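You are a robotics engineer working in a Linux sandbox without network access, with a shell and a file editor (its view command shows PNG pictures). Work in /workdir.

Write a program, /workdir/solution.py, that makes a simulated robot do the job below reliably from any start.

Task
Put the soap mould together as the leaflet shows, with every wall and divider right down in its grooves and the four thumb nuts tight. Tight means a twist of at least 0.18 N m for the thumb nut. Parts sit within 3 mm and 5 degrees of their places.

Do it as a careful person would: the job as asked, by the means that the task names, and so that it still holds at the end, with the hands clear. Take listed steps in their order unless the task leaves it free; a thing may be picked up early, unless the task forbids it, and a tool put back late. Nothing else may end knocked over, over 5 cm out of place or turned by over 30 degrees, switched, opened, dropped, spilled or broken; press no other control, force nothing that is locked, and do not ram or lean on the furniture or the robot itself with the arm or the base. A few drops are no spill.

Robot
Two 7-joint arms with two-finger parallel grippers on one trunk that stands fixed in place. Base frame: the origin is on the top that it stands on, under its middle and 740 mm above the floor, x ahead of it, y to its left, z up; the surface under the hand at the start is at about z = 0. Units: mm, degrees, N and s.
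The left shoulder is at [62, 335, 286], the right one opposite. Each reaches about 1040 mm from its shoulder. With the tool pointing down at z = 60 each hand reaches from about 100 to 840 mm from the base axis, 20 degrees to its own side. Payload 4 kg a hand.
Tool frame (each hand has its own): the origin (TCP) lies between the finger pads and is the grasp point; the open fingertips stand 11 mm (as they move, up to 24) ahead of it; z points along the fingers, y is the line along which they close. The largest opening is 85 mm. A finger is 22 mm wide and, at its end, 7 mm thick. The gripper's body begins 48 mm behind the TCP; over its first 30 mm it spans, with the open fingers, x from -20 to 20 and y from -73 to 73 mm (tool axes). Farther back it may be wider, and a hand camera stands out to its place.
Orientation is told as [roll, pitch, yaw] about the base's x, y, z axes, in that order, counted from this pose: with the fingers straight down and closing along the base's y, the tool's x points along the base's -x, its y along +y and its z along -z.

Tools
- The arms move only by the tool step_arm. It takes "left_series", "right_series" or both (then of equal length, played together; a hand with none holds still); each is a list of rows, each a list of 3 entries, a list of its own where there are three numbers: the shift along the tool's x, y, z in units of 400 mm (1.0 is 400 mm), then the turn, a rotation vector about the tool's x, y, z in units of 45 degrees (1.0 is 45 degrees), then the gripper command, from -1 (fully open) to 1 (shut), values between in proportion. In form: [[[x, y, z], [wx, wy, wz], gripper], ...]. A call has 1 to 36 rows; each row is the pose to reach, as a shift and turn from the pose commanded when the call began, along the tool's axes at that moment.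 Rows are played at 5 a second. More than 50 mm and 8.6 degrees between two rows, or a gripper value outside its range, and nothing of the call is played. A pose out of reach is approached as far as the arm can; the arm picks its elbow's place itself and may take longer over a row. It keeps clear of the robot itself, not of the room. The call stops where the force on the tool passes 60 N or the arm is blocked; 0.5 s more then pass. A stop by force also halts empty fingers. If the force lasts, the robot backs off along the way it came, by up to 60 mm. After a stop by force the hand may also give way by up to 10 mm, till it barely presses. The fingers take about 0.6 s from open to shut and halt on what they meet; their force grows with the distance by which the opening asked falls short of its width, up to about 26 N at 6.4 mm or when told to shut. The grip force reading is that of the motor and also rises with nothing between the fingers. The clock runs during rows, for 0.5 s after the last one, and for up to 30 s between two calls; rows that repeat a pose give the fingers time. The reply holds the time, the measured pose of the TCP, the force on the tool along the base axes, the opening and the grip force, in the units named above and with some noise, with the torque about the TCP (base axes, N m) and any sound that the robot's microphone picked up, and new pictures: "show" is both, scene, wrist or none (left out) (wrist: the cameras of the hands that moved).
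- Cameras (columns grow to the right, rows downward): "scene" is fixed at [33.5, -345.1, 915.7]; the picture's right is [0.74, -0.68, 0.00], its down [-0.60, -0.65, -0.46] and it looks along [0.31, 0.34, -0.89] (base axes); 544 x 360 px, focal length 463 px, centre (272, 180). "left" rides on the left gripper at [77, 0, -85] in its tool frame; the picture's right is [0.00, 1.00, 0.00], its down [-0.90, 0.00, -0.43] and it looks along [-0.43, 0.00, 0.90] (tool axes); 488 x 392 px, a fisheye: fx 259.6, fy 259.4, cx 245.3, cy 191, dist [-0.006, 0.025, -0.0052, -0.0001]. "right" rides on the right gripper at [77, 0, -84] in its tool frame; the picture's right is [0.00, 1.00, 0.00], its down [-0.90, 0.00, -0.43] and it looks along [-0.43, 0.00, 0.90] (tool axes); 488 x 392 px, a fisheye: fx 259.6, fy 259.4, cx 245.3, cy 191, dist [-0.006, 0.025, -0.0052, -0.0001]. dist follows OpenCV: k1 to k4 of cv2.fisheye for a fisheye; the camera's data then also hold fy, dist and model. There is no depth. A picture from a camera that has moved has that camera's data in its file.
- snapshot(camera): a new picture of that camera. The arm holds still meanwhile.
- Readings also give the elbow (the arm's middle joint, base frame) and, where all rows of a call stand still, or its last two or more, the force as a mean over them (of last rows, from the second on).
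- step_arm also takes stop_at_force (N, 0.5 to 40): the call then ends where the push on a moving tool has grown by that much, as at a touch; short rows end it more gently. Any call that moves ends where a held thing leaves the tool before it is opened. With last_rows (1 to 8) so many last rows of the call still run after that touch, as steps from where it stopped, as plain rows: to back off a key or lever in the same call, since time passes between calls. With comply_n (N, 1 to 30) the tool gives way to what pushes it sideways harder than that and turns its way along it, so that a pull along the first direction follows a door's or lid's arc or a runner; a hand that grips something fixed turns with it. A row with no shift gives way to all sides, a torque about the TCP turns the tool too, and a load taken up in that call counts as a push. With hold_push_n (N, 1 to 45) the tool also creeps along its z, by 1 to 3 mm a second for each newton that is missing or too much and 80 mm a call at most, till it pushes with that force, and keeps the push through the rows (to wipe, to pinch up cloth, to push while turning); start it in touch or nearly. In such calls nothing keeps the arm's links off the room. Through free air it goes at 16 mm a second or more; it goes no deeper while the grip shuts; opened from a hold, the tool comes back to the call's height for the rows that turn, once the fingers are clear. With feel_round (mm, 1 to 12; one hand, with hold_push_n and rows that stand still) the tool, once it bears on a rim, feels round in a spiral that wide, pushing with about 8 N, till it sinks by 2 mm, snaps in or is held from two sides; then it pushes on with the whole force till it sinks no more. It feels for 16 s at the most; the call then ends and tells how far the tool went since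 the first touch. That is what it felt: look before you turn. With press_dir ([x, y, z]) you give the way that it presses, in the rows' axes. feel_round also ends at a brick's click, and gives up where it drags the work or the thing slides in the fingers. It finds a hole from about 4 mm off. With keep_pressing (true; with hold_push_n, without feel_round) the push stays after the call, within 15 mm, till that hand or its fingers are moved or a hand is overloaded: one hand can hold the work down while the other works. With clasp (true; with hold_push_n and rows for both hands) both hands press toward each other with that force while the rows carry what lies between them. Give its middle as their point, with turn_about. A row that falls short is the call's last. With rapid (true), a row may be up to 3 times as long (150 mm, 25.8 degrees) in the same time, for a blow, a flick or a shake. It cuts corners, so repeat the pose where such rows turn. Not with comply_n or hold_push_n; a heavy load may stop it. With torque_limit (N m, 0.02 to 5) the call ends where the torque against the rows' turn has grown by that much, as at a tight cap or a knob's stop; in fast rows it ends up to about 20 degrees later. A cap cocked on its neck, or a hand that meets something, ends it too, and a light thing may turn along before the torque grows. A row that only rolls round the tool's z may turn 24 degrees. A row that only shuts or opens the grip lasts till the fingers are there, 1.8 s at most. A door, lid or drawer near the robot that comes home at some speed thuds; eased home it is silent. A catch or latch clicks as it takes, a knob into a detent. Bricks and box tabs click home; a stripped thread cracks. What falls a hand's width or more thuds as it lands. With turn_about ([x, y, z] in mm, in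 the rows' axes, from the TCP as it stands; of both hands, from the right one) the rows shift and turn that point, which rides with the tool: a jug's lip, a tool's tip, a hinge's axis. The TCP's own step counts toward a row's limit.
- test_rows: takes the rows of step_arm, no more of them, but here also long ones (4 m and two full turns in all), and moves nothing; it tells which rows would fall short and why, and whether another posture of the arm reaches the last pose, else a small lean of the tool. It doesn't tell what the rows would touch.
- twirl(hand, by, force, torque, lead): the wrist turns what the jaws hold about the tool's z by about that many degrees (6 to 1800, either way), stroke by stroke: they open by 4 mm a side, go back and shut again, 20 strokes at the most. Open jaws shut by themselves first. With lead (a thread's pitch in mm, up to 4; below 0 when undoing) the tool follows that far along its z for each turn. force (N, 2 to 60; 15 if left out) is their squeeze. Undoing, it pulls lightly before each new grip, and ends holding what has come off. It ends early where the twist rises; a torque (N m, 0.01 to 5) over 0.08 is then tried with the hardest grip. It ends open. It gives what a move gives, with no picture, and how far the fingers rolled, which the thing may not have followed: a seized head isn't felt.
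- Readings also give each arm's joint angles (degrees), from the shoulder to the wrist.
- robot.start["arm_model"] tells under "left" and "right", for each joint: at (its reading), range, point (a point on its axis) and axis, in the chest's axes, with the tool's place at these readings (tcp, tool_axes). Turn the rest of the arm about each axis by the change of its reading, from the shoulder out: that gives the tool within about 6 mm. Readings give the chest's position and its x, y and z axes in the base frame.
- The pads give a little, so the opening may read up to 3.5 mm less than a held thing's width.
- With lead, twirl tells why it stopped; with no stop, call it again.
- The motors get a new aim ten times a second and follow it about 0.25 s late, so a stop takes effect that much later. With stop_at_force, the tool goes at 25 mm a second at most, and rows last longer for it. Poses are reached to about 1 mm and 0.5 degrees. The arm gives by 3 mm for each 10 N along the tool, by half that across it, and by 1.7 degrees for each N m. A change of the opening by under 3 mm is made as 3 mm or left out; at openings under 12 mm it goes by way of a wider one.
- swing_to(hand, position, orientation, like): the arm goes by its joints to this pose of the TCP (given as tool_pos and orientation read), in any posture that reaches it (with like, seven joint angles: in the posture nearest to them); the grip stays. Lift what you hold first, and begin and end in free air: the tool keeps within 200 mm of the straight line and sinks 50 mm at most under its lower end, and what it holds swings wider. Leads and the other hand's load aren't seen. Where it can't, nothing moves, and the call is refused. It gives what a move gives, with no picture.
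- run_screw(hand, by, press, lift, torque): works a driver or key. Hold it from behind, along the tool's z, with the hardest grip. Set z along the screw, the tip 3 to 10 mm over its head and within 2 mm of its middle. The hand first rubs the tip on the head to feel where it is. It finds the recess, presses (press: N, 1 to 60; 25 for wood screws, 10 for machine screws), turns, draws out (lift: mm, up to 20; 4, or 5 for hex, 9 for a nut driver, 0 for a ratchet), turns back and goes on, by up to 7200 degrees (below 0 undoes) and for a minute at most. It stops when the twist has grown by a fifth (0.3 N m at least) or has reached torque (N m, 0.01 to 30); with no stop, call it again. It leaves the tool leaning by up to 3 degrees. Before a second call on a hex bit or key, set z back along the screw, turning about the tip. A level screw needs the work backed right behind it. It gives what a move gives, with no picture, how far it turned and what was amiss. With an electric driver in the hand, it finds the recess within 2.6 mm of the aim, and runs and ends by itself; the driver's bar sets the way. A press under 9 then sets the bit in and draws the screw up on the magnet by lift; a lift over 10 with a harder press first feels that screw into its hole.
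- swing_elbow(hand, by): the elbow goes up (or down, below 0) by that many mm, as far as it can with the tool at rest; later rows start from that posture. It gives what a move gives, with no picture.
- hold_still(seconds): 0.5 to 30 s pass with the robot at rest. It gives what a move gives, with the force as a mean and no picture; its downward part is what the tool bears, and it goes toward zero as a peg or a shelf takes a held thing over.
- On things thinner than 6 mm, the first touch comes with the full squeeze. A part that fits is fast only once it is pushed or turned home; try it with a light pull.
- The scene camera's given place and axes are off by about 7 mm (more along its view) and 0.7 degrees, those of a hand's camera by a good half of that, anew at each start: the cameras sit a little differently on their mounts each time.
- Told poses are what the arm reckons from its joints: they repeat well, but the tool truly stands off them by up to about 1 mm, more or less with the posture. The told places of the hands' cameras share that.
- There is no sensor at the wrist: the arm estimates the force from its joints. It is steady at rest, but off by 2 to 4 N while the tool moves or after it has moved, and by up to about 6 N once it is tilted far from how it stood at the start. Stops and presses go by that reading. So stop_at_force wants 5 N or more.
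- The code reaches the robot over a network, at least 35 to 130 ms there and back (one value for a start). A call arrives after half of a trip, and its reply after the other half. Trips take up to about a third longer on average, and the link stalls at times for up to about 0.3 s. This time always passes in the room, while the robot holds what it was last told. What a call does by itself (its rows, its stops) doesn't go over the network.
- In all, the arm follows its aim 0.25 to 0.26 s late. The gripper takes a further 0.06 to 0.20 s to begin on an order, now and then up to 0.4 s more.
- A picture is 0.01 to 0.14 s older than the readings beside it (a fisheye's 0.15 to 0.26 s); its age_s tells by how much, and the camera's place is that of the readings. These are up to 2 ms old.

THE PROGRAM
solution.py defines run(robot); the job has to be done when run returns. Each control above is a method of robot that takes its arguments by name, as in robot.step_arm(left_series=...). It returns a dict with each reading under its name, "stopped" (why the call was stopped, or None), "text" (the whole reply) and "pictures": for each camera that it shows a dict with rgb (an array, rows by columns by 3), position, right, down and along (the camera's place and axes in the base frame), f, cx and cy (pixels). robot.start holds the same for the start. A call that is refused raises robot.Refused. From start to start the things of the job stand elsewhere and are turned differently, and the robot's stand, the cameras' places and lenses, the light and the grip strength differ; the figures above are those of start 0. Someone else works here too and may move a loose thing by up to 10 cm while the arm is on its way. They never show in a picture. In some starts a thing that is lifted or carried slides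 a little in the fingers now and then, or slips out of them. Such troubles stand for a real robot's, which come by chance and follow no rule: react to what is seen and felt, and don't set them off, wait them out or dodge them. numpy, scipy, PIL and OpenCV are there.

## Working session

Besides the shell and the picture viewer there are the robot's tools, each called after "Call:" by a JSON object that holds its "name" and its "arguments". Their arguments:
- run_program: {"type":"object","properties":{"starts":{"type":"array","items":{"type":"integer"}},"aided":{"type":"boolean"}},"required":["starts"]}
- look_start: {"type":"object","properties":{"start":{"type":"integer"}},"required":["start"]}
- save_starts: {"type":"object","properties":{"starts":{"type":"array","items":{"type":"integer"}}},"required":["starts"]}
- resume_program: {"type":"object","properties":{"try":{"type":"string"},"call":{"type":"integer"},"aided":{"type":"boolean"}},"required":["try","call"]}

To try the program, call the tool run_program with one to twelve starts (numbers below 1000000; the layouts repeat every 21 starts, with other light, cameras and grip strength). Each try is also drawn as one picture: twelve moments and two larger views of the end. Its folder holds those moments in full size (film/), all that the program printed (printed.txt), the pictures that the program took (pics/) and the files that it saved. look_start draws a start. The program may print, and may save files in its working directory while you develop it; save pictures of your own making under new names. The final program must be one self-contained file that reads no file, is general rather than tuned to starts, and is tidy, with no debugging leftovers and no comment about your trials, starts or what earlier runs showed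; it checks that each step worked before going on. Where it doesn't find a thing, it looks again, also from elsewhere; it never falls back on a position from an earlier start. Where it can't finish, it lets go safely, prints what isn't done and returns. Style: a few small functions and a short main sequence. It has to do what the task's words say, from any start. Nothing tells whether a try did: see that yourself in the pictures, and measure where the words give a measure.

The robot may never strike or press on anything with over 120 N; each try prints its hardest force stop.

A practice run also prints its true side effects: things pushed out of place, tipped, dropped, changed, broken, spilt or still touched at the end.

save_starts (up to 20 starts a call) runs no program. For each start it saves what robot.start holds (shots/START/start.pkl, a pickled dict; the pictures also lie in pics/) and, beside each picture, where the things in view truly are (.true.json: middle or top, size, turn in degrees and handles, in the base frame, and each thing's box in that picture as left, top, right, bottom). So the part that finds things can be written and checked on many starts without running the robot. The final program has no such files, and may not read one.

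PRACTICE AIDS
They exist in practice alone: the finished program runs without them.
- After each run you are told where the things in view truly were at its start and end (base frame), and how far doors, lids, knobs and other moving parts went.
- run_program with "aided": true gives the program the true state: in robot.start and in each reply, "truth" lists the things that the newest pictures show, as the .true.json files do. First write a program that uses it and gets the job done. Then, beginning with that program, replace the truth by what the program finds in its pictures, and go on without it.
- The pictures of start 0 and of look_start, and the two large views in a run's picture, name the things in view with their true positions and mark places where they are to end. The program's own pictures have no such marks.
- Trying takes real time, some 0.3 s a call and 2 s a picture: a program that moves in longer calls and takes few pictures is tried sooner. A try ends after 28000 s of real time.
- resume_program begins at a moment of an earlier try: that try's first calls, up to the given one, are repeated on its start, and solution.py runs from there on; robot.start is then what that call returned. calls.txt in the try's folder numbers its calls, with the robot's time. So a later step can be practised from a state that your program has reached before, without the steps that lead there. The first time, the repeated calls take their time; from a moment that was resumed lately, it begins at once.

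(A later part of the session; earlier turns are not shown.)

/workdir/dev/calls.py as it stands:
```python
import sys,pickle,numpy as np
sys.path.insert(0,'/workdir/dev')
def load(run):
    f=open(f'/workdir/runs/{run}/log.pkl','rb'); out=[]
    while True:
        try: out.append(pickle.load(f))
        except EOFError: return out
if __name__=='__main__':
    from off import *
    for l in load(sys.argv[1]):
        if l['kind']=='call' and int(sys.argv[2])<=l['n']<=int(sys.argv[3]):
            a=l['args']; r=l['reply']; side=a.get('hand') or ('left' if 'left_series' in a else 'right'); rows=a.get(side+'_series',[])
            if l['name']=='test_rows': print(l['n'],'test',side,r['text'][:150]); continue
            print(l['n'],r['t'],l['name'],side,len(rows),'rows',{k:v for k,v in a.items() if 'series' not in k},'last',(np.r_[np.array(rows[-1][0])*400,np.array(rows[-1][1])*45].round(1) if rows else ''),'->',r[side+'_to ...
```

```bash
cd /workdir && cat src/g_steps.py; cat dev/log.py dev/build.py dev/dg.sh dev/rep.py
```

```text
# ---------------------------------------------------------------- handling the parts

def inspect(bench, hand, pose):
    """Two pictures of what the tool would hold at this pose. The hand ends a little way back from there."""
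    hover, other = pose @ at(z=-HOVER), bench.other(hand)
    above = raised(at(z=25) @ hover, 140)
    sides = above @ np.array([at(y=45), at(y=-45)])
    gaps = clearance(gripper(hand.width).boxes, sides, [(gripper(other.opening), other.pose)])
    hand.play(hand.path(hand.route(sides[(hand.strain(sides).clip(0, 20) - gaps.clip(0, 50)).argmin()])))
    aside = hand.look()
    hand.move(above, hover)
    return [aside, hand.look()]


def grasp(hand, part, grip, width):
    """Goes in from a little way back and shuts the fingers on the part."""
    goal = part.pose @ grip
    hand.move(goal @ at(z=5 - HOVER))
    if hand.creep(goal, step=4, force=9) < 3:
        hand.open(0)
    if hand.width or abs(hand.opening - width) > (2.5 if width < 10 else 4):
        hand.open(width + ROOM)
        hand.move(goal @ at(z=-HOVER))
        raise Mishap(f"the fingers did not get round the {part.shape.name}")
    hand.part, hand.misses = part, 0
    hand.grip = grip @ twist(untwist(inv(goal) @ hand.pose) * [1, 0, 1, 0, 1, 0])


def pick(bench, part, slots):
    """Looks at the part from close by until the grip that was chosen still suits, and picks it up."""
    seen_by = None
    for _ in range(5):
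        hand, grip, width = choose_pick(bench, part, slots)
        hand.width = width + ROOM
        if hand is seen_by and norm(untwist(inv(hand.pose) @ part.pose @ grip @ at(z=-HOVER))) < 18:
            grasp(hand, part, grip, width)
            hand.play(hand.path([at(z=ENTRY[part.shape] / 2 + 10) @ hand.aim], 8))
            hand.rise()
            return hand
        relocate(bench, part, inspect(bench, hand, part.pose @ grip), bench.solids(part))
        seen_by = hand
    raise Mishap(f"the {part.shape.name} does not show clearly")


def set_down(bench, hand):
    """Stands the held part on the board: upright or, a nut that is held nearly upside down, on its side."""
    part, pose = hand.part, choose_spot(bench, hand)
    hand.travel(at(z=25) @ pose)
    hand.creep(at(z=-3) @ pose, force=6)
    hand.let_go()
    part.fallen = True
    hand.move(at(z=10) @ hand.aim @ at(z=-30))
    hand.rise()
    return part


def hand_over(bench, giver, slots):
    """Passes the part to the other hand, which takes it in a better grip."""
    taker, part = bench.other(giver), giver.part
    meeting, grip, width = choose_meeting(bench, giver, slots)
    giver.travel(meeting)
    try:
        taker.width = width + ROOM + 6
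        views = inspect(bench, taker, part.pose @ grip)
        giver.open(0)
        part.pose, quality = refine(part.shape, part.pose, views, [(gripper(giver.opening), giver.pose)], (3, 3, 3, 5, 3, 5))
        if quality < 0.45:
            raise Mishap(f"the {part.shape.name} does not show clearly")
        grasp(taker, part, grip, width)
        giver.let_go()
    finally:
        idle = taker if giver.part else giver
        idle.move(idle.aim @ at(z=-70))
        idle.park()
    return taker


def measure_grip(hand, view):
    """Measures how the part sits in the fingers now. A plate, seen edge on, hardly shows how deep it sits."""
    shape, before = hand.part.shape, view.tool @ inv(hand.grip)
    thick = shape not in DIVIDERS
    pose, quality = refine(shape, before, [view], [], (hand.misses * thick, 0.7, 4 * thick, 0, 2 * hand.misses * thick, 0.5) if shape is not NUT else (hand.misses, 1, 4, 1, 3, 0))
    change = untwist(inv(before) @ pose)
    change[2] *= shape is NUT or change[2] < -3.5 and quality > 0.6
    if quality > 0.5:
        hand.grip = inv(twist(change)) @ hand.grip


def lead_in(hand, home):
    """Dips one end of a plate into its groove, slides it to the groove's end and lowers the other end, which then has room."""
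    length, _, height = hand.part.shape.size
    ways = []
    for end in (1, -1):
        corner, slope = at(end * length / 2, 0, -height / 2), end * np.degrees(14 / length)
        stages = [(-3, 22, slope), (-3, -5, slope), (1.3, -5, slope), (1.3, -5, 0), (0, -5, 0)]
        ways.append([home @ at(end * x, 0, ENTRY[hand.part.shape] + z) @ corner @ turned(y=a) @ inv(corner) @ hand.grip for x, z, a in stages])
    start, dip, *slide = min(ways, key=lambda way: hand.strain(way[0]))
    hand.move(start)
    short = hand.creep(dip)
    hand.creep(*at(z=short) @ np.array(slide), step=1, force=15)


def work_in(hand, goal):
    """Lowers the held part to the goal, feeling round for the way in where it catches. Tells how far above the goal it ends."""
    hand.creep(at(z=-6 * (hand.part.shape not in LET_GO)) @ goal)
    heights = [np.inf, (hand.pose - goal)[2, 3]]
    while 1.5 < heights[-1] < heights[-2] - 1.5:
        hand.play([hand.aim] * 3, hold_push_n=8, feel_round=3, press_dir=(-hand.pose[2, :3]).tolist())
        heights.append((hand.pose - goal)[2, 3])
    return heights[-1]


def put(bench, hand, seat):
    """Lines the held part up over its seat, lowers it into the grooves or onto the rods, and lets go."""
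    def above(height):
        return at(z=height) @ bench.mould.pose @ seat @ hand.grip

    shape = hand.part.shape
    entry, last = ENTRY[shape], LET_GO.get(shape, 0)
    for floor in (CARRY_Z, 0):
        hand.travel(raised(above(entry + 25), floor))
        view = hand.look()
        follow_mould(bench, [view], bench.solids(bench.mould))
        measure_grip(hand, view)
    if shape in WALLS + DIVIDERS:
        lead_in(hand, bench.mould.pose @ seat)
    else:
        hand.move(above(entry + 20))
    if last + work_in(hand, above(last)) > (4.5 if shape is NUT else max(entry - 10, 12)):
        hand.misses += 1
        hand.move(at(z=20) @ hand.aim)
        raise Mishap(f"the {shape.name} did not go in")
    hand.part.fallen = True
    hand.let_go()
    hand.move(at(z=45) @ hand.aim)


def misfit(bench, hand, part, seat):
    """How far the part is off its seat (shift and turn), as seen from above."""
    views = inspect(bench, hand, bench.mould.pose @ seat @ hand.grip)
    follow_mould(bench, views, [])
    home = bench.mould.pose @ seat
    spread = (1.5, 1, 4, 2, 2, 0) if part.shape is NUT else (1.5, 1, 4, 0, 150 / part.shape.size[0], 0.7)
    part.pose, quality = refine(part.shape, np.array([home, at(z=(part.pose - home)[2, 3]) @ home]), views, bench.solids(part), spread)
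    if quality < 0.4:
        part.lost = True
        raise Mishap(f"the {part.shape.name} is not in its place")
    return untwist(inv(home) @ part.pose)


def press_down(hand, part, home):
    """Pushes both ends of the part down with the shut fingers, and tells how far proud of its home the higher one stays."""
    length, width, height = part.shape.size
    hand.open(0)
    ends, proud = [(x, 0, height / 2) for x in (length / 2 - 40, 40 - length / 2)], []
    for top, floor in sorted(zip(apply(part.pose, ends), apply(home, ends)[:, 2]), key=lambda end: -end[0][2]):
        pose = at(*top - apply(hand.aim, [0, 0, fingertips(0)])) @ hand.aim
        hand.move(raised(pose, hand.aim[2, 3]), at(z=10) @ pose)
        hand.creep(at(z=floor - top[2] - 5) @ pose, force=12)
        proud.append(apply(hand.pose, [[x, 0, fingertips(0)] for x in (-11, 11)])[:, 2].min() - floor)
        hand.move(at(z=25) @ pose)
    hand.width = width + ROOM
    return max(proud)


def check_seated(bench, hand, part, seat):
    """Makes sure that the part is in its place and right down."""
    off, name = misfit(bench, hand, part, seat), part.shape.name
    if norm(off[:2]) > 2.8 or abs(off[5]) > 3:
        raise Mishap(f"the {name} is not in its place")
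    if part.shape is NUT:
        down = off[2] < 3.5 and norm(off[3:5]) < 10
    else:
        down = off[2] + abs(np.radians(off[4])) * part.shape.size[0] / 4 < 2.3 or press_down(hand, part, bench.mould.pose @ seat) < 1.8
    if not down:
        raise Mishap(f"the {name} is not right down")


def install(bench, shape, slots):
    """Puts one part of this shape into one of the slots."""
    hand = next((hand for hand in bench.hands if hand.part), None) or pick(bench, seek(bench, shape), slots)
    for _ in range(4):
        if hand.misses < 2 and (seat := choose_seat(bench, hand, slots)) is not None:
            break
        stands = shape is NUT or shape not in DIVIDERS and tilt(hand.grip @ DOWN) < 45
        hand = pick(bench, set_down(bench, hand), slots) if stands else hand_over(bench, hand, slots)
    else:
        raise Mishap(f"the {shape.name} is not held in a grip that suits")
    part = hand.part
    put(bench, hand, seat)
    check_seated(bench, hand, part, seat)
    part.seat = seat
    return part


def reach_nut(bench, nut):
    """Puts open fingers round a nut that is on its rod. Gives the hand, and how far the nut has gone down the thread."""
    poses = bench.mould.pose @ nut.seat @ NUT.twins @ nut_grip()
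    costs = [crowding(poses, 27, bench.solids(nut), effort(hand, poses) + abs(hand.roll(poses)) / 60) for hand in bench.hands]
    if not (best := best_in_reach(bench, bench.hands, poses, costs)):
        raise Mishap("no hand can get at the rod")
    hand, i = best
    hand.width, hand.grip = 27 + ROOM, NUT.twins[i] @ nut_grip()
    depth = np.clip(-misfit(bench, hand, nut, nut.seat)[2], 0, THREAD)
    if hand.creep(at(z=-depth) @ bench.mould.pose @ nut.seat @ hand.grip, step=4, force=9) > 3:
        raise Mishap("the fingers did not get round the thumb nut")
    return hand, depth


def twirl(hand, angle):
    """Turns the nut clockwise, and tells whether it resisted with the full torque."""
    return bool(hand.read(hand.robot.twirl(hand=hand.side, by=angle, lead=PITCH, torque=TORQUE)))


def start_nut(bench, shape, slots):
    """Puts a nut on a rod and runs it down to just short of the bar, which one nut alone would lever up."""
    nut = next((part for part in bench.parts if part.seat is not None and not part.lost), None) or install(bench, shape, slots)
    hand, depth = reach_nut(bench, nut)
    turns = (THREAD - 1 - depth * (depth > 2.5)) / PITCH
    for _ in range(3 * int(turns > 0.5)):
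        twirl(hand, 120 * turns)
    hand.move(at(z=45) @ hand.aim)
    if misfit(bench, hand, nut, nut.seat)[2] > -THREAD / 2:
        raise Mishap("the thumb nut has not gone down its thread")
    return nut


def tighten(bench, nut):
    """Turns a nut until it resists with the full torque twice running, and checks that it is down on the bar."""
    hand, _ = reach_nut(bench, nut)
    tight = any(twirl(hand, 720) and twirl(hand, 120) for _ in range(4))
    hand.move(at(z=45) @ hand.aim)
    if misfit(bench, hand, nut, nut.seat)[2] > 2.5 - THREAD or not tight:
        raise Mishap("the thumb nut is not tight")


# ---------------------------------------------------------------- the job

class Unfinished(Exception):
    """A step failed too often."""


def persist(bench, step, *arguments, tries=12):
    """Does a step, and after a mishap does it again."""
    for bench.setbacks in range(tries):
        try:
            for hand in bench.hands:
                hand.rise(CARRY_Z * bool(bench.setbacks))
            return step(bench, *arguments)
        except (Mishap, bench.hands[0].robot.Refused) as trouble:
            print("Setback:", trouble)
    raise Unfinished


def clear_hands(bench):
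    for hand in bench.hands:
        if hand.part:
            set_down(bench, hand)
    for hand in bench.hands:
        hand.park()


def assemble(bench, left, loose_nuts):
    """Works through the leaflet's steps, striking off what is done."""
    for shape, slots in left.items():
        while slots:
            part = persist(bench, start_nut if shape is NUT else install, shape, slots)
            bench.parts.remove(part)
            slots[:] = [slot for slot in slots if distance(slot, part.seat) > 20]
            if shape is NUT:
                loose_nuts.append(part)
            else:
                bench.mould.shape.take_in(shape, part.seat)
    while loose_nuts:
        persist(bench, tighten, loose_nuts[-1])
        loose_nuts.pop()


def run(robot):
    bench, left, loose_nuts = Bench(robot), {shape: list(slots) for shape, slots in STEPS}, []
    try:
        persist(bench, take_stock)
        assemble(bench, left, loose_nuts)
        print("The mould is together and its nuts are tight.")
    except Unfinished:
        missing = [f"{len(slots)} x {shape.name}" for shape, slots in left.items() if slots]
        print("Not done. Still to fit:", ", ".join(missing) or "nothing", "- nuts still to tighten:", len(left[NUT]) + len(loose_nuts))
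    with suppress(Unfinished):
        persist(bench, clear_hands, tries=4)
# ================================================================ development wrapper
import pickle, time, resource, os, traceback
np.set_printoptions(suppress=True, linewidth=250, precision=1)
KIND = {s.name: s for s in (LONG_WALL, END_WALL, LONG_DIVIDER, SHORT_DIVIDER, BAR, NUT)}
class D: calls = 0; t = 0; truth = []; diag = None; log = None; bench = None; depth = 0; tag = ''
def say(*a):
    print('%4d %6.1f ' % (D.calls, D.t) + '  ' * D.depth, *a, file=D.diag, flush=True)
def show(T): return np.r_[T[:3, 3], heading(T), tilt(T)].round(1)
def true_near(shape, T):
    c = [t for t in D.truth if t['name'] == (shape.name if shape.name != 'base' else 'mould base')]
    if not c: return 'no truth'
    t = min(c, key=lambda t: norm(np.array(t['centre']) - T[:3, 3]))
    yaw = t.get('yaw', 0) + (90 if t['name'] in ('clamp bar', 'mould base') else 0)
    return 'TRUE d=%s dyaw %.0f tilt %s' % (np.array(t['centre']) - T[:3, 3] - [0, 0, 26 * (shape.name == 'base')], (yaw - heading(T) + 90) % 180 - 90 if shape is not NUT else 0, t.get('tilt'))
def state(b):
    n = lambda t: (t.shape.name, t.pose, t.fallen, t.lost)
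    return dict(board=b.board and (b.board.shape.size, b.board.pose), mould=b.mould.pose, mboxes=b.mould.shape.boxes, medges=b.mould.shape.edges, mcolours=b.mould.shape.colours,
                stands=[(t.shape.boxes, t.pose) for t in b.stands], parts=[n(t) for t in b.parts],
                hands=[dict(mount=h.mount, board_tint=h.board_tint, camera=h.camera, width=h.width, grip=h.grip, misses=h.misses, part=b.parts.index(h.part) if h.part in b.parts else None) for h in b.hands])
def restore(b, s):
    half = s['board'][0] / 2
    b.board = Thing(Shape('board', 2 * half, BLUE, [(-half, half)]), s['board'][1])
    b.mould.pose, b.mould.shape.boxes, b.mould.shape.edges, b.mould.shape.colours = s['mould'], s['mboxes'], s['medges'], s['mcolours']
    b.stands = [Thing(Shape('stand', boxes=x), T) for x, T in s['stands']]
    b.parts = [Thing(KIND[n], T, f) for n, T, f, l in s['parts']]
    for p, q in zip(b.parts, s['parts']): p.lost = q[3]
    for h, d in zip(b.hands, s['hands']):
        h.__dict__.update(d); h.part = None if d['part'] is None else b.parts[d['part']]
class Proxy:
    def __init__(s, r): s.r, s.start, s.Refused = r, r.start, r.Refused
    def __getattr__(s, name):
        def f(**k):
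            D.calls += 1
            try: rep = getattr(s.r, name)(**k)
            except s.Refused as e: say('REFUSED', name, e); raise
            D.t = rep.get('t', D.t)
            if rep.get('pictures') and 'truth' in rep: D.truth = rep['truth']
            opts = {a: b for a, b in k.items() if 'series' not in a}
            pickle.dump(dict(kind='call', n=D.calls, name=name, args=k, reply={a: b for a, b in rep.items() if a not in ('pictures', 'arm_model')}), D.log); D.log.flush()
            side = k.get('hand') or ('left' if 'left_series' in k else 'right')
            if name == 'test_rows':
                if 'every row' not in rep['text']: say('test_rows', side, rep['text'][:130])
            elif rep.get('stopped') or name != 'step_arm' or 'hold_push_n' in k:
                say(name, side, opts, 'pos', rep[side + '_tool_pos'], 'F', rep[side + '_ft_force'], 'M', rep[side + '_moment'], 'w', rep[side + '_width'], '|', rep.get('stopped'), '|', [l for l in rep['text'].split('\n') if not l.startswith(('left_', 'right_', 't:', 'chest', 'stopped'))])
            elif rep.get('sound') or 'sound' in rep['text'] or 'heard' in rep['text']: say('SOUND', [l for l in rep['text'].split('\n') if not l.startswith(('left_', 'right_', 't:', 'chest'))])
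            return rep
        return f
_look = Hand.look
def look(s):
    v = _look(s); v.n = D.calls
    pic = dict(v.data); pic['rgb'] = cv2.imencode('.png', v.rgb)[1]
    pickle.dump(dict(kind='view', n=D.calls, side=s.side, pic=pic, opening=s.opening, truth=D.truth, tag=D.tag, state=state(D.bench)), D.log)
    return v
Hand.look = look
def wrap(name, before=None, after=None):
    f = globals()[name]
    def g(*a, **k):
        if before: say(name, *before(*a, **k))
        tag, D.tag = D.tag, name if before else D.tag
        D.depth += bool(before); c = time.process_time()
        try: r = f(*a, **k)
        except Mishap as e:
            if not getattr(e, 'told', 0): say('MISHAP in', name, e); e.told = 1
            raise
        finally: D.depth -= bool(before); D.tag = tag
        c = time.process_time() - c
        if after: say('->', name, *after(r, *a, **k), *(['cpu %.1f' % c] if c > 1.5 else []))
        return r
    globals()[name] = g
vs = lambda views: [getattr(v, 'n', 0) for v in views]
wrap('take_stock', lambda b: [], lambda r, b: ['board', b.board.shape.size, show(b.board.pose), 'mounts', *[untwist(h.mount) for h in b.hands], 'rss', resource.getrusage(0).ru_maxrss // 1024])
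wrap('search', None, lambda r, shape, views, *a, **k: [shape.name, vs(views)[:2], *['%s %.2f' % (show(T), s) for T, s in r]])
wrap('refine', None, lambda r, shape, T, views, *a: [shape.name, vs(views), 'q %.2f' % r[1], 'moved', untwist(inv(T.reshape(-1, 4, 4)[0]) @ r[0]), true_near(shape, r[0])])
wrap('calibrate', lambda b, h: [h.side], lambda r, b, h: [show(b.mould.pose), true_near(*b.mould)])
_fm = follow_mould
def follow_mould(b, views, solids):
    before = b.mould.pose; _fm(b, views, solids)
    say('mould', vs(views), 'q %.2f' % fit(b.mould.shape, b.mould.pose, views, np.zeros(6), solids, [1.5])[1], 'moved', untwist(inv(before) @ b.mould.pose)[[0, 1, 5]], true_near(*b.mould))
wrap('follow_mould')
wrap('relocate', None, lambda r, b, p, views, solids: [show(p.pose), true_near(*p), *(['notches %.0f other %.0f' % (notches_seen(*p, views, solids), notches_seen(p.shape, p.pose @ turned(x=180), views, solids))] if p.shape in WALLS or p.fallen and p.shape in DIVIDERS else [])])
wrap('seek', None, None)
wrap('survey', lambda b: [])
wrap('look_around', lambda b, t: [t.shape.name, show(t.pose)])
wrap('choose_pick', None, lambda r, b, p, sl: [r[0].side, 'grip', untwist(r[1] @ DOWN), 'roll %.0f tilt %.0f' % (r[0].roll(p.pose @ r[1]), tilt(p.pose @ r[1] @ DOWN))])
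wrap('grasp', None, lambda r, h, p, g, w: ['width', h.opening, 'off', untwist(inv(g) @ h.grip)])
wrap('pick', lambda b, p, s: [p.shape.name, show(p.pose), 'fallen' * p.fallen])
wrap('set_down', lambda b, h: [h.side], lambda r, b, h: [show(r.pose)])
wrap('hand_over', lambda b, h, s: [h.side])
wrap('put', lambda b, h, seat: [h.side, show(seat), 'roll %.0f' % h.roll(b.mould.pose @ seat @ h.grip)])
_let = Hand.let_go
def let_go(s):
    if s.part: say('let go at', show(inv(D.bench.mould.pose) @ s.part.pose), 'F', s.reply[s.side + '_ft_force'], 'w', s.opening)
    _let(s)
Hand.let_go = let_go
wrap('misfit', lambda b, h, p, s: [], lambda r, *a: [r])
wrap('press_down', lambda h, p, home: [], lambda r, *a: ['%.1f' % r])
wrap('work_in', None, lambda r, *a: ['%.1f' % r])
wrap('start_nut', lambda b, n, s: [len(s)])
wrap('tighten', lambda b, n: [show(n.seat)])
wrap('install', lambda b, shape, slots: [shape.name, len(slots), 'setbacks', b.setbacks])
_install = install
def install(b, shape, slots):
    pickle.dump(dict(kind='check', n=D.calls, state=state(b), shape=shape.name, slots=list(slots)), D.log); D.log.flush()
    return _install(b, shape, slots)
_Bench = Bench.__init__
def init(s, r): _Bench(s, r); D.bench = s
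Bench.__init__ = init
_run = run
def run(robot):
    D.diag, D.log = open('diag.txt', 'w'), open('log.pkl', 'wb')
    try: _run(Proxy(robot))
    except Exception: say(traceback.format_exc()); print(traceback.format_exc()[-300:])
    say('END cpu %.0f rss %d' % (time.process_time(), resource.getrusage(0).ru_maxrss // 1024))
import glob,sys
parts=[open(f).read().strip('\n') for f in sorted(glob.glob('/workdir/src/[a-z]_*.py'))]
parts+=[open('/workdir/dev/'+f).read() for f in sys.argv[1:]]
open('/workdir/solution.py','w').write('\n\n\n'.join(parts)+'\n')
#!/bin/bash
# dg.sh run from to [width]
awk -v a=$2 -v b=$3 '$1+0>=a && $1+0<=b' /workdir/runs/$1/diag.txt | sed -E -e 's/"(right|left) joints allow[^"]*",? ?//; s/\{.hand.: .(right|left)., //; s/, .press_dir.: \[[^]]*\]//; s/; the commanded pose[^|]*//; s/stopped in row ([0-9]+) \((right|left) hand\): /r\1 /; s/the force on the tool changed by as much as was asked/TOUCH/; s/ +/ /g; s/M \[[^]]*\] //; s/TRUE d=/T/; s/step_arm //; s/\| \[\]//' | cut -c1-${4:-200}
"""Loads a logged run for offline work."""
import sys,pickle,time,glob,types
sys.path.insert(0,'/workdir/dev')
for f in sorted(glob.glob('/workdir/src/[a-z]_*.py')): exec(compile(open(f).read(),f,'exec'))
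_src=open('/workdir/dev/log.py').read(); exec(_src[:_src.index('class Proxy')])
from sheet import sheet
from calls import load
class Run:
    def __init__(s,name):
        s.name=name; s.log=load(name); s.views={l['n']:l for l in s.log if l['kind']=='view'}; s.calls={l['n']:l for l in s.log if l['kind']=='call'}
    def bench(s,n):
        b=Bench.__new__(Bench); b.mould=Thing(mould_base(),None); b.setbacks=0; b.hands=[Hand.__new__(Hand),Hand.__new__(Hand)]
        st=s.views[n]['state']
        if st['board'] is None: st=dict(st,board=(np.array([860,300,9.]),np.eye(4)))
        restore(b,st); r=s.calls[n]['reply']
        for h,side,k in zip(b.hands,('left','right'),(1,-1)):
            h.side,h.sense=side,k; h.shoulder=np.array([62,335*k,286.]); p,h.part=h.part,None; h.read(r); h.part=p
        return b
    def view(s,n,b=None):
        l=s.views[n]; b=b or s.bench(n); h=b.hands[l['side']=='right']; h.opening=l['opening']
        pic=dict(l['pic']); pic['rgb']=cv2.imdecode(pic['rgb'],1); v=View(pic,h); v.n=n; v.truth=l['truth']; v.tag=l['tag']; return v
def truth_near(truth,shape,T):
    c=[t for t in truth if t['name']==(shape.name if shape.name!='base' else 'mould base')]
    return min(c,key=lambda t:norm(np.array(t['centre'])-T[:3,3])) if c else None
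def draw(v,items,scale=1,solids=(),crop=None):
    im=cv2.resize(v.rgb[...,::-1],None,fx=scale,fy=scale,interpolation=cv2.INTER_CUBIC); P=[]
    for s,T in items:
        m=match(s,T,v,1.5,solids); p=v.project(apply(T,m[0])); P+=list(p)
        for q,f,n,st in zip(p,m[1],m[2],m[4]):
            cv2.circle(im,tuple(np.int32((q+.5)*scale)),1 if scale>1 else 0,(0,255,0) if abs((q-f)@n)<.8 and st>.5 else (0,0,255),-1)
    if crop:
        c=np.int32(np.mean(P,0)*scale); h=crop*scale//2; c=np.clip(c,h,np.array(im.shape[1::-1])-h); im=im[c[1]-h:c[1]+h,c[0]-h:c[0]+h].copy()
    cv2.putText(im,str(v.n),(5,18),0,0.6,(0,0,255),2)
    return im
```

```bash
cd /workdir && ls runs | tail -12; ls dev; dev/dg.sh 012_start3 125 175 220
```

```text
011_start0
011_start18
011_start3
011_start9
012_start0
012_start1
012_start13
012_start16
012_start2
012_start3
012_start7
012_start9
build.py
cal0.py
cal1.py
cal13.pkl
cal5.pkl
calls.py
col1.py
dg.sh
fake.py
geo.py
hand1.py
hand2.py
log.py
look1.py
mini.py
off.py
p1.py
puts.py
reach1.py
reach2.py
rep.py
s1.py
s2.py
s3.py
s4.py
s5.py
s6.py
s7.py
s8.py
sheet.py
showlog.py
t1.py
t2.py
t3.py
t4.py
thead.py
 126 242.3 left {'stop_at_force': 15} pos [277.8, 35.7, 100.5] F [1.0, -1.1, 0.8] w 0.0 | r12 TOUCH
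 127 243.1 misfit
 131 247.4 mould [129, 131] q 0.72 moved [ 0.2 0. -0. ] T[ 0.8 -1.1 -0. ] dyaw 0 tilt 0
 131 247.4 -> refine end wall [129, 131] q 0.82 moved [-0.7 -0.6 7.6 -1. 1.3 0.2] T[ 0.7 -0.1 -1.6] dyaw -0 tilt 1
 131 247.4 -> misfit [-0.7 -0.6 7.6 -1. 1.3 0.2]
 131 247.4 press
 134 253.5 left {'stop_at_force': 15} pos [308.8, 35.6, 100.2] F [-0.8, -1.9, 1.3] w 0.0 | r11 TOUCH
 135 254.3 misfit
 139 258.4 mould [137, 139] q 0.78 moved [-0.2 -0.2 0. ] T[ 1. -0.9 0. ] dyaw 0 tilt 0
 139 258.4 -> refine end wall [137, 139] q 0.91 moved [ 0.1 -0.4 7.6 -0.8 2.5 0.4] T[ 0.1 -0.1 -1.6] dyaw -0 tilt 1
 139 258.4 -> misfit [ 0.1 -0.4 7.6 -0.8 2.5 0.4]
 139 258.4 MISHAP in install the end wall is not right down
 140 260.3 install end wall 2 setbacks 1
 140 260.3 pick end wall [308.9 36.1 53.6 0.3 2.6] fallen
 141 260.3 -> choose_pick left grip [ 0. 0. 16.9 0. 0. 180. ] roll -54 tilt 3
 145 264.6 -> search end wall [143, 145] [397.1 105. 103.2 90.6 7.8] 0.29
 145 264.6 -> relocate [393.8 104.3 52. 90.2 0. ] T[-84.8 -68.3 -0. ] dyaw 90 tilt 1 grooves 0.15 other 0.15
 145 264.6 MISHAP in choose_pick no hand can get at the end wall
 146 267.4 install end wall 2 setbacks 2
 146 267.4 pick end wall [ 202.6 -149.6 34. -179.7 0. ] 
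 147 267.4 -> choose_pick left grip [ 0. 0. 16.9 0. 0. 0. ] roll -79 tilt 0
 151 272.4 -> search end wall [149, 151] [ 202.1 -149.9 34. 179.9 0. ] 0.25
 151 272.4 -> relocate [ 202.4 -149.8 34. 179.9 0. ] T[-0.4 -0.2 0. ] dyaw 0 tilt 0 grooves 0.67 other 0.03
 152 272.4 -> choose_pick left grip [ 0. 0. 16.9 0. 0. 0. ] roll -79 tilt 0
 155 279.5 -> grasp width 12.0 off [-0.1 0. -0. 0. 0.1 0. ]
 158 282.1 put left [ 0. 104.4 19. 180. 0. ] roll -25
 160 285.8 mould [160] q 0.75 moved [ 0.1 -1.1 0.4] T[0.9 0.2 0. ] dyaw -0 tilt 0
 160 285.8 -> refine end wall [160] q 0.85 moved [ 0. -0.1 -10.1 0. -0. -0.1] T[ 0.9 -0. 0.2] dyaw 0 tilt 0
 162 287.9 mould [162] q 0.71 moved [-0.3 0.2 0. ] T[1.2 0.1 0. ] dyaw -0 tilt 0
 162 287.9 -> refine end wall [162] q 0.84 moved [ 0. -0. 0.3 0. -0. -0. ] T[ 0.5 -0.5 0.8] dyaw -0 tilt 0
 164 296.2 left {'stop_at_force': 7} pos [308.4, 244.2, 77.9] F [0.4, -1.3, 1.9] w 12.0 | r32 TOUCH
 165 300.1 left {'hold_push_n': 8, 'feel_round': 3} pos [309.5, 244.3, 72.0] F [0.0, -0.7, 2.3] w 12.0 | r3 it sank and bears again, or is held from two sides| ['the left tool went since the first touch: [1.0, -0.1, -5.9
 165 300.1 let go at [ 1.4 104.6 18.3 179.8 0.3] F [0.0, -0.7, 2.3] w 12.0
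 167 301.9 misfit
 171 306.5 mould [169, 171] q 0.78 moved [ 0.1 0.1 -0.1] T[ 1.1 -0.1 0. ] dyaw -0 tilt 0
 171 306.5 -> refine end wall [169, 171] q 0.87 moved [-0.1 0.4 0.4 -0.6 -1.1 0. ] T[ 1.4 -0.1 -0.4] dyaw -0 tilt 0
 171 306.5 -> misfit [-0.1 0.4 0.4 -0.6 -1.1 0. ]
 171 306.5 install end wall 1 setbacks 0
 171 306.5 pick end wall [393.8 104.3 52. 90.2 0. ] fallen
 171 306.5 MISHAP in choose_pick no hand can get at the end wall
 172 308.8 install end wall 1 setbacks 1
 172 308.8 pick end wall [393.8 104.3 52. 90.2 0. ] fallen
 172 308.8 MISHAP in choose_pick no hand can get at the end wall
 172 308.8 install end wall 1 setbacks 2
 172 308.8 pick end wall [393.8 104.3 52. 90.2 0. ] fallen
 172 308.8 MISHAP in choose_pick no hand can get at the end wall
 172 308.8 install end wall 1 setbacks 3
 172 308.8 pick end wall [393.8 104.3 52. 90.2 0. ] fallen
 172 308.8 MISHAP in choose_pick no hand can get at the end wall
 172 308.8 install end wall 1 setbacks 4
 172 308.8 pick end wall [393.8 104.3 52. 90.2 0. ] fallen
 172 308.8 MISHAP in choose_pick no hand can get at the end wall
 172 308.8 install end wall 1 setbacks 5
 172 308.8 pick end wall [393.8 104.3 52. 90.2 0. ] fallen
 172 308.8 MISHAP in choose_pick no hand can get at the end wall
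 172 308.8 install end wall 1 setbacks 6
 172 308.8 pick end wall [393.8 104.3 52. 90.2 0. ] fallen
 172 308.8 MISHAP in choose_pick no hand can get at the end wall
 172 308.8 install end wall 1 setbacks 7
 172 308.8 pick end wall [393.8 104.3 52. 90.2 0. ] fallen
 172 308.8 MISHAP in choose_pick no hand can get at the end wall
 172 308.8 install end wall 1 setbacks 8
 172 308.8 pick end wall [393.8 104.3 52. 90.2 0. ] fallen
 172 308.8 MISHAP in choose_pick no hand can get at the end wall
 172 308.8 install end wall 1 setbacks 9
 172 308.8 pick end wall [393.8 104.3 52. 90.2 0. ] fallen
 172 308.8 MISHAP in choose_pick no hand can get at the end wall
 172 308.8 install end wall 1 setbacks 10
 172 308.8 pick end wall [393.8 104.3 52. 90.2 0. ] fallen
 172 308.8 MISHAP in choose_pick no hand can get at the end wall
 172 308.8 install end wall 1 setbacks 11
 172 308.8 pick end wall [393.8 104.3 52. 90.2 0. ] fallen
 172 308.8 MISHAP in choose_pick no hand can get at the end wall
 173 314.3 END cpu 58 rss 161
```

```bash
cd /workdir && dev/dg.sh 012_start0 30 135 200
```

```text
 30 60.0 -> calibrate [404.6 138.6 27. 0.7 0. ] T[0.4 0.4 0. ] dyaw 0 tilt 0
 30 60.0 calibrate left
 39 78.5 -> calibrate [405. 140. 27. 0.7 0. ] T[-0. -1. -0.] dyaw 0 tilt 0
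 39 78.5 -> search long wall [3, 5] [372.9 316. 34. 0.7 0. ] 0.36 [372.1 370. 34. 0.6 0. ] 0.37 cpu 3.5
 39 78.5 -> search end wall [3, 5] [ 300.4 -152.7 34. -179.3 0. ] 0.49 [ 457.4 -150.8 34. 0.8 0. ] 0.49 cpu 3.6
 39 78.5 -> search long divider [3, 5] [ 371. 425.1 30. -178.9 0. ] 0.47 cpu 2.1
 39 78.5 -> search short divider [3, 5] [ 453.6 -205.8 30. 1.1 0. ] 0.54 [ 341. 480.1 30. -179.2 0. ] 0.52 [ 305.6 -207.9 30. 0.5 0. ] 0.48 cpu 5.1
 39 78.5 -> search clamp bar [3, 5] [ 360.7 -314.1 25. 0.8 0. ] 0.67 [ 360.2 -260. 25. 0.7 0. ] 0.66 cpu 3.7
 39 78.5 -> search thumb nut [3, 5] [255.2 130.4 15.7 89.7 4.9] 0.57 [249.3 178.3 15.2 100.3 1.5] 0.60 [251.2 47.6 15.2 -48.5 1.8] 0.53 [202.9 270.4 8.6 86.9 83.7] 0.46 cpu 9.1
 39 78.5 -> take_stock board [303.2 861.3 9. ] [379.3 98. 4.5 1. 0. ] mounts [ 5.1 1.6 -1.8 -0.1 0.1 -0.1] [ 2.3 0.8 7. -0.3 0.2 0.3] rss 161 cpu 32.6
 39 78.5 install long wall 2 setbacks 0
 39 78.5 pick long wall [372.9 316. 34. 0.7 0. ] 
 40 78.5 -> choose_pick left grip [ 0. 0. 16.8 0. 0. 180. ] roll -9 tilt 0
 44 113.7 -> search long wall [42, 44] [372.3 315.9 34. 0.6 0. ] 0.45
 44 113.7 -> relocate [372.2 315.5 34. 0.7 0. ] T[ 0.8 -0.5 -0. ] dyaw 0 tilt 0 grooves 0.99 other 0.02
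 45 113.7 -> choose_pick left grip [ 0. 0. 16.8 0. 0. 180. ] roll -9 tilt 0
 48 120.9 -> grasp width 14.0 off [-0.4 0. 0.3 0. 0. -0. ]
 51 123.3 put left [-71.5 0. 19. -90. 0. ] roll 49
 53 127.3 mould [53] q 0.97 moved [-0. 0.4 0. ] T[ 0. -1.5 0. ] dyaw 0 tilt 0
 53 127.3 -> refine long wall [53] q 0.75 moved [-0. -0.3 -5. -0. -0. -0.4] T[ 0.2 -1.2 -0.6] dyaw 1 tilt 0
 55 129.5 mould [55] q 0.93 moved [ 0.1 -0.4 -0.1] T[-0. -1. -0.] dyaw 0 tilt 0
 55 129.5 -> refine long wall [55] q 0.86 moved [-0. -0.1 2.2 -0. 0. 0.2] T[ 0.5 -0.6 -2.3] dyaw 0 tilt 0
 57 133.7 left {'stop_at_force': 7} pos [334.6, 139.6, 67.7] F [-0.7, 0.9, 0.5] w 14.0 | r12 TOUCH
 58 140.1 left {'hold_push_n': 8, 'feel_round': 3} pos [334.0, 138.4, 67.5] F [1.0, -0.1, 0.3] w 14.0 | r3 it sank and bears again, or is held from two sides| ['the left tool went since the first touc
 58 140.1 let go at [-71.4 -1. 21.2 -90.5 0.5] F [1.0, -0.1, 0.3] w 14.0
 60 142.1 misfit
 64 146.2 mould [62, 64] q 0.80 moved [-0.2 0.1 0.1] T[ 0.1 -1.1 -0. ] dyaw 0 tilt 0
 64 146.2 -> refine long wall [62, 64] q 0.87 moved [ 0.4 2.6 0.9 5.2 0.1 -0.2] T[-2. -0.9 -0.9] dyaw 0 tilt 0
 64 146.2 -> misfit [ 0.4 2.6 0.9 5.2 0.1 -0.2]
 64 146.2 MISHAP in install the long wall is not right down
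 65 148.2 install long wall 2 setbacks 1
 65 148.2 pick long wall [336. 138.9 46.9 -89.4 5.2] fallen
 66 148.2 -> choose_pick left grip [ 0. 0. 16.8 0. 0. 180. ] roll 46 tilt 5
 70 153.0 -> search long wall [68, 70] [332. 214.3 52.8 89.9 4.1] 0.17
 70 153.0 -> relocate [331.7 213.5 52.1 90.3 3.8] T[ 2.3 -75.5 -6.1] dyaw 1 tilt 0 grooves 0.12 other 0.04
 71 153.0 -> choose_pick left grip [ 0. 0. 16.8 0. 0. 0. ] roll 61 tilt 4
 75 161.0 -> search long wall [73, 75] [332.4 121.9 56.1 90.5 4.1] 0.25
 75 161.0 -> relocate [332.4 120.1 55.3 90.5 2.9] T[ 1.6 17.9 -9.3] dyaw 1 tilt 0 grooves 0.05 other 0.10
 76 161.0 -> choose_pick left grip [ 0. 0. 16.8 0. 0. 0. ] roll 45 tilt 3
 80 167.9 -> search long wall [78, 80] [333.3 137. 53.1 90.4 2.3] 0.30
 80 167.9 -> relocate [333.1 138.4 52.2 90.7 2.3] T[ 0.9 -0.4 -6.2] dyaw 0 tilt 0 grooves 0.01 other 0.40
 81 167.9 -> choose_pick left grip [ 0. 0. 16.8 0. 0. 0. ] roll 47 tilt 2
 84 175.4 -> grasp width 14.0 off [ 0. 0. -0.1 0. -0.2 0. ]
 87 177.7 put left [71.5 0. 19. 90. 0. ] roll 59
 89 180.3 mould [89] q 0.99 moved [ 0.2 0.2 -0. ] T[-0.1 -1.3 -0. ] dyaw 0 tilt 0
 89 180.3 -> refine long wall [89] q 0.54 moved [ 0. 0.2 -5.5 -0. -0. 0. ] T[-0.8 -0.9 -0.5] dyaw 0 tilt 1
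 91 182.5 mould [91] q 0.97 moved [-0. -0. 0.] T[-0.1 -1.3 -0. ] dyaw 0 tilt 0
 91 182.5 -> refine long wall [91] q 0.63 moved [ 0. 0.1 0.9 0. -0. -0. ] T[ 0.1 -0.9 -1.6] dyaw 0 tilt 1
 93 186.9 left {'stop_at_force': 7} pos [476.7, 140.8, 68.9] F [0.6, -0.8, 0.5] w 14.0 | r12 TOUCH
 93 186.9 let go at [71.4 -0.3 20.3 90. 0.4] F [0.6, -0.8, 0.5] w 14.0
 95 188.8 misfit
 99 193.1 mould [97, 99] q 0.95 moved [-0.2 -0. -0.1] T[ 0.2 -1.3 -0. ] dyaw 0 tilt 0
 99 193.1 -> refine long wall [97, 99] q 0.55 moved [0.4 0.7 1.6 1.7 0.6 0.1] T[ 0.3 -1.5 -1.6] dyaw 0 tilt 0
 99 193.1 -> misfit [0.4 0.7 1.6 1.7 0.6 0.1]
 99 193.1 install long wall 1 setbacks 0
 99 193.1 pick long wall [372.1 370. 34. 0.6 0. ] 
 100 193.1 -> choose_pick left grip [ 0. 0. 16.8 0. 0. 180. ] roll 1 tilt 0
 104 202.1 -> search long wall [102, 104] [371.5 369.8 34. 0.5 0. ] 0.52
 104 202.1 -> relocate [371.6 369.5 34. 0.7 0. ] T[ 0.4 -0.5 -0. ] dyaw 0 tilt 0 grooves 0.99 other 0.04
 105 202.1 -> choose_pick left grip [ 0. 0. 16.8 0. 0. 180. ] roll 1 tilt 0
 108 209.2 -> grasp width 14.0 off [-0.4 0. 0.1 0. 0.1 0. ]
 110 211.5 left {} pos [370.9, 370.2, 172.7] F [-0.1, -0.2, -1.3] w 0.0 | r3 the held thing left the tool
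 110 211.5 MISHAP in pick a long wall slipped out of the fingers
 110 211.5 install long wall 1 setbacks 1
 110 211.5 look_around long wall [371.3 370.3 156. 0.8 0.3]
 118 222.2 -> search long wall [112, 114] [148.5 559.4 34. -0.5 0. ] 0.02 cpu 2.3
 118 222.2 -> search long wall [112, 114] [ 373.9 345.6 17.4 -179.6 91.7] 0.66 cpu 2.1
 118 222.2 pick long wall [373.9 345.6 17.4 1.7 88.3] fallen
 119 222.2 -> choose_pick left grip [ 51. 14.2 0. -0. 127.3 127.3] roll -3 tilt 2
 123 232.2 -> search long wall [121, 123] [ 373.7 345.3 16.6 -178.8 90.4] 0.67
 123 232.2 -> relocate [373.5 345.5 17.3 0.8 84.8] T[ 0.5 -1.5 -1.3] dyaw 0 tilt 90 grooves 0.00 other 0.86
 124 232.2 -> choose_pick left grip [ 51. -18.1 -0. 0. -127.3 127.3] roll -9 tilt 5
 127 240.1 -> grasp width 50.4 off [ 0.5 -0. -1. 0. 0.2 0. ]
 129 242.5 hand_over left
```

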